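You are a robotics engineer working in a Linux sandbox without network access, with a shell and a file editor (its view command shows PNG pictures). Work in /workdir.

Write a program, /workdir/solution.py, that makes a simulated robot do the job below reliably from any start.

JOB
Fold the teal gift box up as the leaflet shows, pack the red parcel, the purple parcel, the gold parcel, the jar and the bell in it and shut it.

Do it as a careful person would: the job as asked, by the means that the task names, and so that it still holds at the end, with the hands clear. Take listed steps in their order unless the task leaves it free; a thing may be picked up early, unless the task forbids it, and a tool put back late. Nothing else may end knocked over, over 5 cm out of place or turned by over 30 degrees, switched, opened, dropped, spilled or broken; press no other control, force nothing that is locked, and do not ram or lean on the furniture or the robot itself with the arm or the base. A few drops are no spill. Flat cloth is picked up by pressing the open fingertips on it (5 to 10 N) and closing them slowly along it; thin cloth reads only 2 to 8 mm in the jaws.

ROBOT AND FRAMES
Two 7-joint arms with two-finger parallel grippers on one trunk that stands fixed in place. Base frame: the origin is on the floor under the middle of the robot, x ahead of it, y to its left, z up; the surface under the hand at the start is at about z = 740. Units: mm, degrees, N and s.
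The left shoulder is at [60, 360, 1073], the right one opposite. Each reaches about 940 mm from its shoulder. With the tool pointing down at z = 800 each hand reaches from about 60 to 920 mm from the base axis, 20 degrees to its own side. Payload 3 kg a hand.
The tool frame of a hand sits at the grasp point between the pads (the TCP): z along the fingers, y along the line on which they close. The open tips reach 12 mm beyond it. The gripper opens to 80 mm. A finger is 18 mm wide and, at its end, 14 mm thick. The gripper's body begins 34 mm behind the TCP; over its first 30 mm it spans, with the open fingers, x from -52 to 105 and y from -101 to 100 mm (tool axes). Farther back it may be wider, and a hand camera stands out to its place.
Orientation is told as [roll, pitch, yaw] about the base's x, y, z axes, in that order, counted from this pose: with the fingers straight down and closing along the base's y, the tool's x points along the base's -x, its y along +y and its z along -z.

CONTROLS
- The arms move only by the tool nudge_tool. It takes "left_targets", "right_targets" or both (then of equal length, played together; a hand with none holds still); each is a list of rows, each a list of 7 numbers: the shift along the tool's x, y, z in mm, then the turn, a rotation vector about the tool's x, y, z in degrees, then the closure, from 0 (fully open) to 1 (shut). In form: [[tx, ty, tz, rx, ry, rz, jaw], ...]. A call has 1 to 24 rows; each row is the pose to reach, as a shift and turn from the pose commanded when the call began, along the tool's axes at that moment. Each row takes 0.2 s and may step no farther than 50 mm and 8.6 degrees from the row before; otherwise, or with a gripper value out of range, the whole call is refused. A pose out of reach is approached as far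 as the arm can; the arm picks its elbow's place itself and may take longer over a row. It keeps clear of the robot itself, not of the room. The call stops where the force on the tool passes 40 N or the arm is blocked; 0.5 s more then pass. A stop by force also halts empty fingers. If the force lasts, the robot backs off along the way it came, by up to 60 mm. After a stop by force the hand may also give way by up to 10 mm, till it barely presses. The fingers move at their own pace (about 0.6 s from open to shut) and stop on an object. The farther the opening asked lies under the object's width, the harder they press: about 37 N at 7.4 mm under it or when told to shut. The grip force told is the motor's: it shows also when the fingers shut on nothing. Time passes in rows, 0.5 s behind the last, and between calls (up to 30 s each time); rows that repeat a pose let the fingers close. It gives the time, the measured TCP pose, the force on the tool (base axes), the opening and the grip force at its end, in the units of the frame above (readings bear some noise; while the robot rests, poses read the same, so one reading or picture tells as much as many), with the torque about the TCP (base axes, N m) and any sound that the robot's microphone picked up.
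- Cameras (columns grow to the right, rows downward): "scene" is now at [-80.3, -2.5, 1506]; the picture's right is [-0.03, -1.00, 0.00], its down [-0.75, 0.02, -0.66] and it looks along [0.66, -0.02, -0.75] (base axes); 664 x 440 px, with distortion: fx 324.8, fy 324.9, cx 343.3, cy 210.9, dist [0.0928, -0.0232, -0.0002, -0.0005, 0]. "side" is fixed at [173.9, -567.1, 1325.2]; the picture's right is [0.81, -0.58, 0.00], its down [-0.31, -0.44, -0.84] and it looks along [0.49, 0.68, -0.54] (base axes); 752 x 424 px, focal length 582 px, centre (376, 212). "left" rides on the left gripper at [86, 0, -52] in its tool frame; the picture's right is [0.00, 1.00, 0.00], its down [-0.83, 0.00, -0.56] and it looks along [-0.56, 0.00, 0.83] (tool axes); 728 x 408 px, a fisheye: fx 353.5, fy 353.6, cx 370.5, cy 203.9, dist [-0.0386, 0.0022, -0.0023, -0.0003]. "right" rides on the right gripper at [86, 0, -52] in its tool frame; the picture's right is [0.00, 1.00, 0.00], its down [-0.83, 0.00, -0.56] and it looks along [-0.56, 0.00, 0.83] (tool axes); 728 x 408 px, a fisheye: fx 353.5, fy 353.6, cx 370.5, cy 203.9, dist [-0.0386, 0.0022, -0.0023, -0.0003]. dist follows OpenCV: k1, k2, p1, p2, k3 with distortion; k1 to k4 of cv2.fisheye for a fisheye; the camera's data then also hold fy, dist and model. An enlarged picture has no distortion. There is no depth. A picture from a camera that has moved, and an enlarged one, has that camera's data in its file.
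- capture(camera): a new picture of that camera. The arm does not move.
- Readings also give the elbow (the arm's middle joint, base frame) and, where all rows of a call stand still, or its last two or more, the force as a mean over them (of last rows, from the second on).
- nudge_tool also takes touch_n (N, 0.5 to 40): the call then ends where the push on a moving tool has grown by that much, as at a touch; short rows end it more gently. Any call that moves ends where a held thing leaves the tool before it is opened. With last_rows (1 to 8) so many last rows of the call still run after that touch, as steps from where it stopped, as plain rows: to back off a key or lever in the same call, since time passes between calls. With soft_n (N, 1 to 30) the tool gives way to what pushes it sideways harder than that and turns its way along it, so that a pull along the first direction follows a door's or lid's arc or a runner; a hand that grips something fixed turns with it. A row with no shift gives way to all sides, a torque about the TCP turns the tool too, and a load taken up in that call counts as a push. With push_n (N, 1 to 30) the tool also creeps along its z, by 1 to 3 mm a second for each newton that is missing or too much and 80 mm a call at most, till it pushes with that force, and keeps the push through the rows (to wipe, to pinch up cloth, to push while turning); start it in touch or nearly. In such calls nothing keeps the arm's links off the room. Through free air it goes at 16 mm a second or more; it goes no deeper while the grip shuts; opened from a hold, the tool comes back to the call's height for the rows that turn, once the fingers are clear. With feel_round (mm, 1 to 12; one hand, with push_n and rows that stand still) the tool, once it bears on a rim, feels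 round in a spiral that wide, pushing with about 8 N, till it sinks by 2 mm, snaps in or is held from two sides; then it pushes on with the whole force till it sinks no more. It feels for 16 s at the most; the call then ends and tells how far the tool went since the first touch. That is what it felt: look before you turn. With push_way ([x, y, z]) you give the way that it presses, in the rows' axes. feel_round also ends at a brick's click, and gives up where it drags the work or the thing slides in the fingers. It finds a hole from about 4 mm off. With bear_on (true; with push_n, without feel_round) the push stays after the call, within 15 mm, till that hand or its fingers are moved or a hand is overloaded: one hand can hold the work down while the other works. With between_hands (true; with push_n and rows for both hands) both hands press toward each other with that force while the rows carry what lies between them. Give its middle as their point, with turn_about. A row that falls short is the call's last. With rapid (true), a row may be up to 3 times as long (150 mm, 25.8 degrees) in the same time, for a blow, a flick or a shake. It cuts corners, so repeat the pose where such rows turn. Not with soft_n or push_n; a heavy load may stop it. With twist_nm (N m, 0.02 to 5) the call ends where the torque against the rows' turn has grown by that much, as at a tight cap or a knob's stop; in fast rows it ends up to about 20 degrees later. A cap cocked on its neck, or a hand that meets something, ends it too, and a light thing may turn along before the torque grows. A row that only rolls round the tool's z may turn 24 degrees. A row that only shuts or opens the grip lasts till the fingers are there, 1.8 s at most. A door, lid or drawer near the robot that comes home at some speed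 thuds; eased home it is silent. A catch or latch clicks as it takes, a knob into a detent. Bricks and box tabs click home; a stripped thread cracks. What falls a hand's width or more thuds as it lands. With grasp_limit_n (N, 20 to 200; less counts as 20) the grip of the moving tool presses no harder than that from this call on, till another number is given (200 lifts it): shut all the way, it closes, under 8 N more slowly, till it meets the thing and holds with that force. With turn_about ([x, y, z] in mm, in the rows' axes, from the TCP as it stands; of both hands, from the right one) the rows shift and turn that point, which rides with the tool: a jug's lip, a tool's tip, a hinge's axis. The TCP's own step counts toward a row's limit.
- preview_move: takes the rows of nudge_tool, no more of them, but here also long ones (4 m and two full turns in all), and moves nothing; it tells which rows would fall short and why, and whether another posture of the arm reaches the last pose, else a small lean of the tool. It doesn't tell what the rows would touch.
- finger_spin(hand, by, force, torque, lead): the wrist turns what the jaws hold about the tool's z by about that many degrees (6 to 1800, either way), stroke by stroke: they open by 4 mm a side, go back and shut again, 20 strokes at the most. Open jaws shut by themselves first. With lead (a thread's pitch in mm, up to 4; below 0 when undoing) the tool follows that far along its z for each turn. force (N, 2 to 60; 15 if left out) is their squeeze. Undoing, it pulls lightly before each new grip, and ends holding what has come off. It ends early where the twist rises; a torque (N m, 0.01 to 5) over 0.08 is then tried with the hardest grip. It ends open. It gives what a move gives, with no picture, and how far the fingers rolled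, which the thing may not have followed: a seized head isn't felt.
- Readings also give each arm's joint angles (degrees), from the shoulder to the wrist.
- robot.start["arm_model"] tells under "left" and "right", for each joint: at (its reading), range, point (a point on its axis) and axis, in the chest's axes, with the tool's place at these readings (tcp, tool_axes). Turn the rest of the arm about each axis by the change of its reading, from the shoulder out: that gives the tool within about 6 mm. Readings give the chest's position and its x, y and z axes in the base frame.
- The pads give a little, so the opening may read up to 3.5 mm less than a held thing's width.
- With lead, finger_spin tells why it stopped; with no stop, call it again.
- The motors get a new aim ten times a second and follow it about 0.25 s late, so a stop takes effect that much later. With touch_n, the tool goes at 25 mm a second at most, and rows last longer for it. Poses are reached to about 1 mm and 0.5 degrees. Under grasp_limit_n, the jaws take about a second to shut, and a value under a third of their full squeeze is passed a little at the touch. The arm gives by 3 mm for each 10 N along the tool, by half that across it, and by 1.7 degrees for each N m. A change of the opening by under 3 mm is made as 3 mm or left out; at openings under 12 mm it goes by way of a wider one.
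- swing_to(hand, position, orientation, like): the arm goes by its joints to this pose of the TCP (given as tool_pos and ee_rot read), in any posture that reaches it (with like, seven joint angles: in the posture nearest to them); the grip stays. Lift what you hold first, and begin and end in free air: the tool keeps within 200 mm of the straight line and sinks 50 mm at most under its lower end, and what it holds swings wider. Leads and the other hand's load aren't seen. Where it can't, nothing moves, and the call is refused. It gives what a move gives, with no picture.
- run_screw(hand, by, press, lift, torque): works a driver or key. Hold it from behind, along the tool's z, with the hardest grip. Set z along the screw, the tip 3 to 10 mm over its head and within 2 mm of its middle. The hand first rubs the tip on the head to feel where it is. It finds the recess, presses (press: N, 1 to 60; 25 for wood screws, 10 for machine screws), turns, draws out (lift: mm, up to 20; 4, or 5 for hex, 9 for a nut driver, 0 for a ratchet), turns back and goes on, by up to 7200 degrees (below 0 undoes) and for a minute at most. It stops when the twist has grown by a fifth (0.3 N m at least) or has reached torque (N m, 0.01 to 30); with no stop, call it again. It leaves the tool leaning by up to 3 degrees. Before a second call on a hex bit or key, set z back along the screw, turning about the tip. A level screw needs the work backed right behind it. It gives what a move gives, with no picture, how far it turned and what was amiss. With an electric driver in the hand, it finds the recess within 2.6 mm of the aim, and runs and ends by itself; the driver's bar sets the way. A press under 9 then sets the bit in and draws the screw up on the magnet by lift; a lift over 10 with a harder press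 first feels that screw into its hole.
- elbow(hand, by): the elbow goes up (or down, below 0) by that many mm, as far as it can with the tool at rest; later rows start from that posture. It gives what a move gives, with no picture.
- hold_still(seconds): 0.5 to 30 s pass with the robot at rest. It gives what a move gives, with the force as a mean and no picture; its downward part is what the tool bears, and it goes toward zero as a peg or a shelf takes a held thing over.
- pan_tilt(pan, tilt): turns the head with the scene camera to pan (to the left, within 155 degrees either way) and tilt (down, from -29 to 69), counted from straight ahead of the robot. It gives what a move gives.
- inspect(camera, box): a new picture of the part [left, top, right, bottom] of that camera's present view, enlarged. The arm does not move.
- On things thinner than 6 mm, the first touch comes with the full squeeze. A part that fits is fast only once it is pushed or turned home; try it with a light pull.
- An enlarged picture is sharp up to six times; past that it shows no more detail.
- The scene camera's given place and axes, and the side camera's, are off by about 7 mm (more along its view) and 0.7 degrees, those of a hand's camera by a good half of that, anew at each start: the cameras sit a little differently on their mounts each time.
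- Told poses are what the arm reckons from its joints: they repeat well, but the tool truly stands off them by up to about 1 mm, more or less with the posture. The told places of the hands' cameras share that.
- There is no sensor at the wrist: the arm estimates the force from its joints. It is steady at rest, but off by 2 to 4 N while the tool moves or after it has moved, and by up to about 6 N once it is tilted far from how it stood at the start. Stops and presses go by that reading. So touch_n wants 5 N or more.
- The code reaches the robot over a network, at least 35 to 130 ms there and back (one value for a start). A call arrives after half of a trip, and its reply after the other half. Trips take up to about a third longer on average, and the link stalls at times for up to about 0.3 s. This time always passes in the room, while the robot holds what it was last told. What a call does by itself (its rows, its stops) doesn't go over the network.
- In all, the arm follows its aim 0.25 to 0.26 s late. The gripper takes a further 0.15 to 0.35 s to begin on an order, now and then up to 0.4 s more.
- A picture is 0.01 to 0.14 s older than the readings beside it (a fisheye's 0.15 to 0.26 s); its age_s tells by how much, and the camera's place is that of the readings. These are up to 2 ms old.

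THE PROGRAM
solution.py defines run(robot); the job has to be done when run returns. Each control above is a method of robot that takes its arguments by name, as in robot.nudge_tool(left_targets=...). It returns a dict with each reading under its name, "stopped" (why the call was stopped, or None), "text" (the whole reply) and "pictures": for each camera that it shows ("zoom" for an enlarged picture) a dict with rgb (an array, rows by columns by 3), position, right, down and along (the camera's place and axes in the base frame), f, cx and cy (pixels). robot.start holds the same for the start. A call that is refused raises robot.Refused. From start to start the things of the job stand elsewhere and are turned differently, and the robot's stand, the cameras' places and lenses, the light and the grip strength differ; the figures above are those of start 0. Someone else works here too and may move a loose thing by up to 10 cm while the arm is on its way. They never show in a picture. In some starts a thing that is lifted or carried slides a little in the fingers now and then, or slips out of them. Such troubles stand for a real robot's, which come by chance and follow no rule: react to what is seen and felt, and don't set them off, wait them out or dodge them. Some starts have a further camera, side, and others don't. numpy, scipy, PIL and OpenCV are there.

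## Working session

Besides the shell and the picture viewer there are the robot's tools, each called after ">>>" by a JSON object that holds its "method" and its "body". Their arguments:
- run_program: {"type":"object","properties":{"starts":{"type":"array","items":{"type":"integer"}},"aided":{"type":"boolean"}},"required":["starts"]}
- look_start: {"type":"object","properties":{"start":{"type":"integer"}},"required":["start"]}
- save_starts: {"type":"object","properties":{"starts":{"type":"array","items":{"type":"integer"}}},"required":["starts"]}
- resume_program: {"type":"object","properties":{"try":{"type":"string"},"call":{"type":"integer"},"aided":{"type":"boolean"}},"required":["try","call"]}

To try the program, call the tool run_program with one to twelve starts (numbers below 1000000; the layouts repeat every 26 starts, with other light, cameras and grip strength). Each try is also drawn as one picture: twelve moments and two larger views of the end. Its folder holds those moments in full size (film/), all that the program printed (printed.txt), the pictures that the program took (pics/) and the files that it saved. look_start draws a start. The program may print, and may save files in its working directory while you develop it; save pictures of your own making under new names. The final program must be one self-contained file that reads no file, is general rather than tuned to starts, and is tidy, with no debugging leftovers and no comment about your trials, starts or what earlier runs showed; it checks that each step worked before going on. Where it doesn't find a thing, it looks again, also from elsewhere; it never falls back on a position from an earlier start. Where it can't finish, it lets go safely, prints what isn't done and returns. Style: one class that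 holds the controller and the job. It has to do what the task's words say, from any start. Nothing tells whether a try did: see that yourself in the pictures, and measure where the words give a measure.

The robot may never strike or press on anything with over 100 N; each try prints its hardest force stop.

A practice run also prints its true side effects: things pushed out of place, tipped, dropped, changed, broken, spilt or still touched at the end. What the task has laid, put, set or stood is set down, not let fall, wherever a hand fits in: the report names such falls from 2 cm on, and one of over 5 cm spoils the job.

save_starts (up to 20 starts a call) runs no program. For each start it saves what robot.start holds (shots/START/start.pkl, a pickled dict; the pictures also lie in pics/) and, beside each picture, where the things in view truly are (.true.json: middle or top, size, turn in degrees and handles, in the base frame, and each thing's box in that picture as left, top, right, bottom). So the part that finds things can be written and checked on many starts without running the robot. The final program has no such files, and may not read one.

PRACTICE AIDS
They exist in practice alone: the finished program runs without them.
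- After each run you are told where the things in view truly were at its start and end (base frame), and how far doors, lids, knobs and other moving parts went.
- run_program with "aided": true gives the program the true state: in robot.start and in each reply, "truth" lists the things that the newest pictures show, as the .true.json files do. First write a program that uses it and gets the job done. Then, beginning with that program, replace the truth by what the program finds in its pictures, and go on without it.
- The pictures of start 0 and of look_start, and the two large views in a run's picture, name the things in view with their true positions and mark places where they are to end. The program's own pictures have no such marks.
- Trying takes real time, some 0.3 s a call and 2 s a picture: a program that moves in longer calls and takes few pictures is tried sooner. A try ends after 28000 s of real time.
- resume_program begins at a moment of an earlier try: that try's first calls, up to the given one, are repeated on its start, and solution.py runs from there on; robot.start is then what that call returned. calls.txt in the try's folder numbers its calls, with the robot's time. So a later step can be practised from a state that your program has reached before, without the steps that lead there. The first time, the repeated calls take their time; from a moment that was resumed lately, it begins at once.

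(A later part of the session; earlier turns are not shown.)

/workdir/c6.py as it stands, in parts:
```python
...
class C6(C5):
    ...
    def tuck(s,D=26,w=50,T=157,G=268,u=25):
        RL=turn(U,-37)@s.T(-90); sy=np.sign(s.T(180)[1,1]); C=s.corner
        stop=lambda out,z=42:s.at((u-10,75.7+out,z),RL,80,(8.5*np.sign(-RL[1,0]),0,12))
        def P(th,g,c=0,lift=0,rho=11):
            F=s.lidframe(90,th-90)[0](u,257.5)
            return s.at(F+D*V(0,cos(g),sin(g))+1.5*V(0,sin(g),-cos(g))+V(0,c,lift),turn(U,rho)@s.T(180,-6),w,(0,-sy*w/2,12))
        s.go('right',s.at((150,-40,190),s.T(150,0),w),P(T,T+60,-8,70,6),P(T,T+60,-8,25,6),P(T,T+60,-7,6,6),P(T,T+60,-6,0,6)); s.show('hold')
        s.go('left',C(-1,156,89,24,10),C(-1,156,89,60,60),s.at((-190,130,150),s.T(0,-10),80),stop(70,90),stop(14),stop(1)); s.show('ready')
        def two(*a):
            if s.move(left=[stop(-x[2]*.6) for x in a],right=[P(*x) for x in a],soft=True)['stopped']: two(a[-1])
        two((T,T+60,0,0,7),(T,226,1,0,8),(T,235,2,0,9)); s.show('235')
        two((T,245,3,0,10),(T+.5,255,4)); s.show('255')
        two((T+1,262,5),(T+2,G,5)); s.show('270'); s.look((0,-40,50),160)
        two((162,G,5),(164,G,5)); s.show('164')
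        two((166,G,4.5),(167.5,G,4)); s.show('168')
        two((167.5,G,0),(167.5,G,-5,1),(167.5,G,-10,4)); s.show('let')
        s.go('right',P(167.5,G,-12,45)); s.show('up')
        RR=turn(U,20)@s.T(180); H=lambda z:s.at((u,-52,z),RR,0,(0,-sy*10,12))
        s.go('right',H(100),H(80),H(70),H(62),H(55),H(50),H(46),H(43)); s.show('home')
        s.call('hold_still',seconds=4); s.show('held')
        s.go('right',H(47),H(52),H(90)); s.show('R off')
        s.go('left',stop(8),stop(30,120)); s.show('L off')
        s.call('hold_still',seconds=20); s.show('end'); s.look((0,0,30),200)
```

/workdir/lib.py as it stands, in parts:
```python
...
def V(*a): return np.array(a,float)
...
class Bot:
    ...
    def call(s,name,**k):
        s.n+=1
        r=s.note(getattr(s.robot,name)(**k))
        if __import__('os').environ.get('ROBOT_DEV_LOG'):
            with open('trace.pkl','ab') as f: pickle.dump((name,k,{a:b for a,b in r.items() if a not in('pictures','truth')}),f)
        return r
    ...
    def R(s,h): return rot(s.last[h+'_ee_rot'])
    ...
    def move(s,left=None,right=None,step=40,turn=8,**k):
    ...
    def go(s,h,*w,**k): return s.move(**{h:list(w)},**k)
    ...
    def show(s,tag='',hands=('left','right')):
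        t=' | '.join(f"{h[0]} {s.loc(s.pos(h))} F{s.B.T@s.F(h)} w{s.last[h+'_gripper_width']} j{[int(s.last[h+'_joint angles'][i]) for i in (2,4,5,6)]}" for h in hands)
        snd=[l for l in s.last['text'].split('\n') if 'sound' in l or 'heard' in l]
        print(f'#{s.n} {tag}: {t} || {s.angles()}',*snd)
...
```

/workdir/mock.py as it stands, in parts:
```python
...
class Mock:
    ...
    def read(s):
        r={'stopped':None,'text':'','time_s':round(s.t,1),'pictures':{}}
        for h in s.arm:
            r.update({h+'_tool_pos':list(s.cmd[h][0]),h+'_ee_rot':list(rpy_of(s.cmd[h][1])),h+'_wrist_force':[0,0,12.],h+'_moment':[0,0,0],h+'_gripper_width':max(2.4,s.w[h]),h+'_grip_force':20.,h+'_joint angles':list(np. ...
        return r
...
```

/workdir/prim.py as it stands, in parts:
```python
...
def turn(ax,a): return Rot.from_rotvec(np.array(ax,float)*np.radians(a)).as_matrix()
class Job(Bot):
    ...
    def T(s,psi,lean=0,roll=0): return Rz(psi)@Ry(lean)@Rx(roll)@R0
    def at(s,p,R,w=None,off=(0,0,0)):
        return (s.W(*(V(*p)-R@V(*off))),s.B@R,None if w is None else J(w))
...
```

View /workdir/runs/072_start0/film.png

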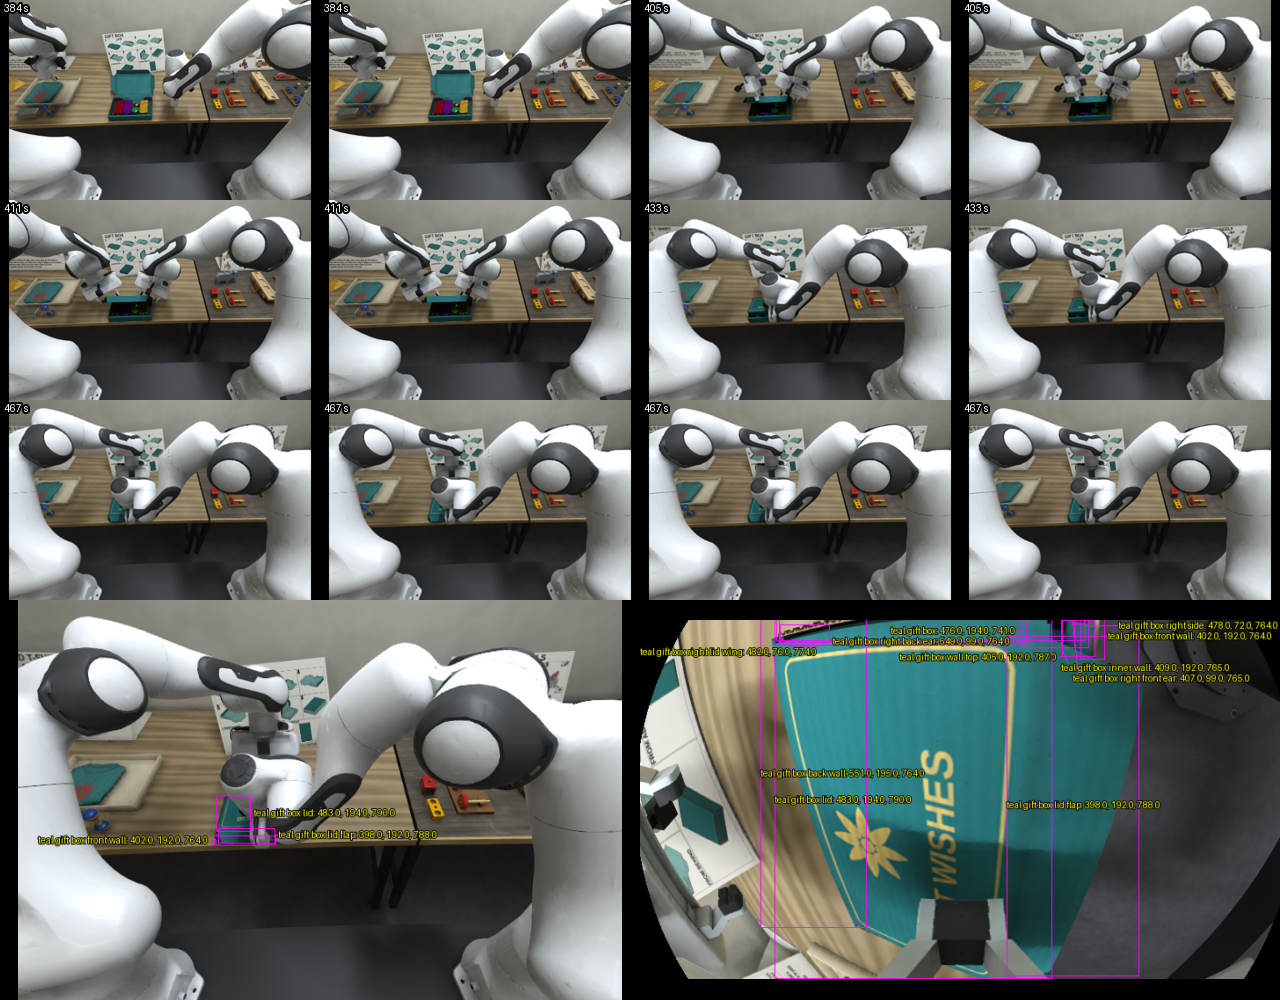

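```bash
cd /workdir && python - <<'E'
s=open('c6.py').read()
a=s.index("        two((167.5,G,0),")
b=s.index("        s.go('left',stop(8),stop(30,120))")
new='''        p,R,_=P(167.5,G,4)[:3]; tipo=p+R@V(0,-sy*w/2,12)
        s.move(left=[stop(-2)]*3,right=[(p,R,80)]*3,soft=True); s.show('open')
        Q=lambda rho,z,v=-74:s.at((u,v,z),turn(U,rho)@s.T(180,-6),80,(0,-sy*40,12))
        s.move(left=[stop(-1)]*5,right=[Q(9,51),Q(5,52),Q(1,53),Q(-3,54),Q(-7,55)],soft=True); s.show('home')
        s.call('hold_still',seconds=3); s.show('held')
        s.go('right',Q(-7,60),Q(-5,70),Q(0,110)); s.show('R off')
'''
open('c6.py','w').write(s[:a]+new+s[b:])
E
cat lib.py prim.py
```

```text
import numpy as np, cv2, json, pickle, time
from scipy.spatial.transform import Rotation as Rot
np.set_printoptions(precision=1,suppress=True,linewidth=200)
R0=np.diag([-1.,1,-1])
def rot(rpy): return Rot.from_euler('xyz',rpy,degrees=True).as_matrix()@R0
def rpy_of(R): return Rot.from_matrix(R@R0).as_euler('xyz',degrees=True)
def Rx(a): return Rot.from_euler('x',a,degrees=True).as_matrix()
def Ry(a): return Rot.from_euler('y',a,degrees=True).as_matrix()
def Rz(a): return Rot.from_euler('z',a,degrees=True).as_matrix()
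def V(*a): return np.array(a,float)
def split(R,h):
    up=-R[:,2]; ax=np.cross([0,0,1.],up); n=np.linalg.norm(ax); tilt=ax/max(n,1e-9)*np.degrees(np.arctan2(n,up[2]))
    M=Rot.from_rotvec(-tilt,degrees=True).as_matrix()@R@R0; mid=-60 if h=='left' else 70
    return V(tilt[0],tilt[1],(np.degrees(np.arctan2(M[1,0],M[0,0]))-mid+180)%360-180+mid)
def join(a): return Rot.from_rotvec([a[0],a[1],0],degrees=True).as_matrix()@Rz(a[2])@R0
class Bot:
    def __init__(s,robot):
        s.robot=robot; s.last=robot.start; s.cmd={}; s.jaw={}; s.truth={}; s.n=0
        s.note(robot.start)
        for h in ('left','right'):
            s.sync(h); s.jaw[h]=float(np.clip(1-s.last[h+'_gripper_width']/80,0,1))
    def note(s,r):
        if 'left_tool_pos' in r: s.last=r
        for t in r.get('truth') or []: s.truth[t['name'].replace('teal gift box ','')]=t
        return r
    def call(s,name,**k):
        s.n+=1
        r=s.note(getattr(s.robot,name)(**k))
        if __import__('os').environ.get('ROBOT_DEV_LOG'):
            with open('trace.pkl','ab') as f: pickle.dump((name,k,{a:b for a,b in r.items() if a not in('pictures','truth')}),f)
        return r
    def pos(s,h): return np.array(s.last[h+'_tool_pos'],float)
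    def R(s,h): return rot(s.last[h+'_ee_rot'])
    def F(s,h): return np.array(s.last[h+'_wrist_force'],float)
    def sync(s,h): s.cmd[h]=(s.pos(h),s.R(h))
    def swing(s,h,p,R,**k):
        r=s.call('swing_to',hand=h,position=list(map(float,p)),orientation=list(map(float,rpy_of(R))),**k)
        s.cmd[h]=(np.array(p,float),R); return r
    def move(s,left=None,right=None,step=40,turn=8,**k):
        ways={h:w for h,w in (('left',left),('right',right)) if w is not None}
        n=len(next(iter(ways.values())))
        cur={h:(*s.cmd[h],s.jaw[h]) for h in ways}; rows={h:[] for h in ways}
        for i in range(n):
            tgt={}; m=1; dec={}
            for h,w in ways.items():
                p,R,j=(list(w[i])+[None]*3)[:3]; c=cur[h]
                t=tgt[h]=(c[0] if p is None else np.array(p,float),c[1] if R is None else R,c[2] if j is None else j)
                dec[h]=a,b=split(c[1],h),split(t[1],h)
                m=max(m,int(np.ceil(np.linalg.norm(t[0]-c[0])/step-1e-6)),int(np.ceil(np.linalg.norm(a-b)/turn*1.02-1e-6)))
            while any(np.degrees(Rot.from_matrix(join(a+q/m*(b-a)).T@join(a+(q+1)/m*(b-a))).magnitude())>8.45 for a,b in dec.values() for q in range(m)): m+=1
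            for h,t in tgt.items():
                c=cur[h]; a,b=dec[h]
                for q in range(1,m+1):
                    f=q/m; rows[h].append((c[0]+f*(t[0]-c[0]),join(a+f*(b-a)),t[2]))
                cur[h]=t
        N=len(next(iter(rows.values())))
        i=0
        while i<N:
            e=min(N,i+24)
            for h in ways:
                while np.degrees(Rot.from_matrix(s.cmd[h][1].T@rows[h][e-1][1]).magnitude())>170: e-=1
            args={}
            for h in ways:
                p0,Rr=s.cmd[h]
                args[h+'_targets']=[[*map(float,Rr.T@(p-p0)),*map(float,Rot.from_matrix(Rr.T@R).as_rotvec(degrees=True)),float(j)] for p,R,j in rows[h][i:e]]
            r=s.call('nudge_tool',**args,**k)
            for h in ways:
                s.cmd[h]=rows[h][e-1][:2]; s.jaw[h]=rows[h][e-1][2]
            if r['stopped']:
                print('  stopped:',r['stopped'].split(';')[0][:150])
                for h in ways: s.sync(h)
                return r
            i=e
        return r
    def go(s,h,*w,**k): return s.move(**{h:list(w)},**k)
    def setbox(s,x,y,yaw,z=740.):
        s.o=V(x,y,z); s.B=Rz(yaw); s.yaw=yaw
    def W(s,u,v,w): return s.o+s.B@V(u,v,w)
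    def loc(s,p): return s.B.T@(np.array(p)-s.o)
    def O(s,yaw=0,ru=0,rv=0): return s.B@Ry(rv)@Rx(ru)@Rz(yaw)@R0
    def show(s,tag='',hands=('left','right')):
        t=' | '.join(f"{h[0]} {s.loc(s.pos(h))} F{s.B.T@s.F(h)} w{s.last[h+'_gripper_width']} j{[int(s.last[h+'_joint angles'][i]) for i in (2,4,5,6)]}" for h in hands)
        snd=[l for l in s.last['text'].split('\n') if 'sound' in l or 'heard' in l]
        print(f'#{s.n} {tag}: {t} || {s.angles()}',*snd)
    def angles(s,r=None):
        T=(r or s.last).get('truth') or []
        b=[t for t in T if t['name']=='teal gift box']
        ab=lambda n:''.join(w[0].upper() for w in n.replace('teal gift box ','').split())
        old=s.__dict__.setdefault('shown',{}); ch=[t for t in T if 'now' in t and 'gift' in t['name'] and abs(t['now']-old.get(t['name'],0))>0.7]
        for t in ch: old[t['name']]=t['now']
        return ' '.join(f"{ab(t['name'])}={t['now']}" for t in ch)+' '+' '.join(f"box{t['centre']} y{t['yaw']} t{t['tilt']}" for t in b)
    def zoom(s,cam,p,size,pic=None):
        pic=pic or s.pics[cam]
        c=project(pic,np.array([p]))[0]; d=np.linalg.norm(np.array(p)-pic['position']); h=size/d*pic['f']/2
        H,W=pic['rgb'].shape[:2]
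        box=[int(max(0,c[0]-h*W/H)),int(max(0,c[1]-h)),int(min(W,c[0]+h*W/H)),int(min(H,c[1]+h))]
        return s.call('inspect',camera=cam,box=box)
def project(pic,P):
    A=np.array([pic['right'],pic['down'],pic['along']]); c=(np.asarray(P,float)-pic['position'])@A.T
    x,y=c[...,0]/c[...,2],c[...,1]/c[...,2]; m=pic.get('model')
    if m=='fisheye':
        r=np.hypot(c[...,0],c[...,1])+1e-9; th=np.arctan2(r,c[...,2]); k=pic['dist']; t2=th*th
        d=th*(1+t2*(k[0]+t2*(k[1]+t2*(k[2]+t2*k[3])))); x,y=d*c[...,0]/r,d*c[...,1]/r
    elif m=='radial':
        k1,k2,p1,p2,k3=pic['dist']; r2=x*x+y*y; g=1+r2*(k1+r2*(k2+r2*k3))
        x,y=x*g+2*p1*x*y+p2*(r2+2*x*x),y*g+p1*(r2+2*y*y)+2*p2*x*y
    return np.stack([pic['f']*x+pic['cx'],pic.get('fy',pic['f'])*y+pic['cy']],-1)
def loadpic(path):
    p=json.load(open(path.replace('.png','.json')))
    for k in ('position','right','down','along'): p[k]=np.array(p[k])
    p['rgb']=cv2.imread(path)[:,:,::-1].copy(); return p
def print(*a,**k):
    if not __import__("os").environ.get("ROBOT_DEV_LOG"): return __import__("builtins").print(*a,**k)
    import builtins
    with open('log.txt','a') as f: builtins.print(*a,file=f)
from lib import *
sin=lambda a:np.sin(np.radians(a)); cos=lambda a:np.cos(np.radians(a))
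J=lambda w:float(np.clip(1-w/80,0,1))
UP=V(0,0,1)
def turn(ax,a): return Rot.from_rotvec(np.array(ax,float)*np.radians(a)).as_matrix()
class Job(Bot):
    def locate(s):
        t=s.truth['teal gift box']; s.setbox(*t['centre'][:2],t['yaw'])
    def ang(s,n): return s.truth[n]['now']
    def g(s,h): return s.last[h+'_grip_force']
    def T(s,psi,lean=0,roll=0): return Rz(psi)@Ry(lean)@Rx(roll)@R0
    def at(s,p,R,w=None,off=(0,0,0)):
        return (s.W(*(V(*p)-R@V(*off))),s.B@R,None if w is None else J(w))
    def tip(s,h,off): return s.loc(s.pos(h)+s.R(h)@V(*off))
    def rock(s,h,H,e,psi,L,a0,phi1,D=9,P=25):
        H=V(*H); e=V(*e); ax=np.cross(UP,e); R1=s.T(psi); sy=np.sign(R1[:,1]@e)
        def inner(D,z,w,phi,wc): return s.at(H-e*D+UP*z,turn(ax,-phi)@R1,wc,(0,-sy*(w/2+9),12))
        wd=lambda:s.last[h+'_gripper_width']
        def show(t): print('  ',t,s.tip(h,(0,sy*wd()/2,12)),s.tip(h,(0,-sy*(wd()/2+9),12)),f"{np.degrees(np.arcsin(sy*s.R(h)[2,1])):.1f} F{s.B.T@s.F(h)} w{wd()} g{s.g(h)}",s.angles())
        r0=L*cos(a0)+1.5*sin(a0); w=r0+3+D-9; t0=-2 if a0<4 else 0
        s.go(h,inner(D,60,w,t0,w)); s.go(h,inner(D,14,w,t0,w),step=20); s.go(h,inner(D,-2,w,t0,w),step=3); show('touch')
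        zt=s.tip(h,(0,-sy*(w/2+9),12))[2]; k=np.clip(s.F(h)[2]/(zt+2),1.5,3); zi=zt-P/k
        s.go(h,inner(D,zi,w,t0,w),step=3); show(f'press k{k:.1f}')
        wc=w; phi=t0; ww=w
        while True:
            for i in range(3):
                if s.g(h)>(9 if phi==t0 else 7.5): break
                wc-=3.2; s.go(h,(None,None,J(wc))); show('sq')
                if phi>t0 and s.g(h)<4: phi1=0; break
            if phi>=phi1: break
            phi=min(phi1,phi+6); s.go(h,inner(D,zi,wd()+2,phi,wc),turn=2); show(f'ph{phi}')
        s.go(h,(None,None,J(wd()+4))); show('open')
        w=wd(); s.go(h,inner(D,8,w,phi,w),inner(D+5,10,w,phi,w+14),inner(D+5,60,w,0,w+14),step=6); show('rel')
```

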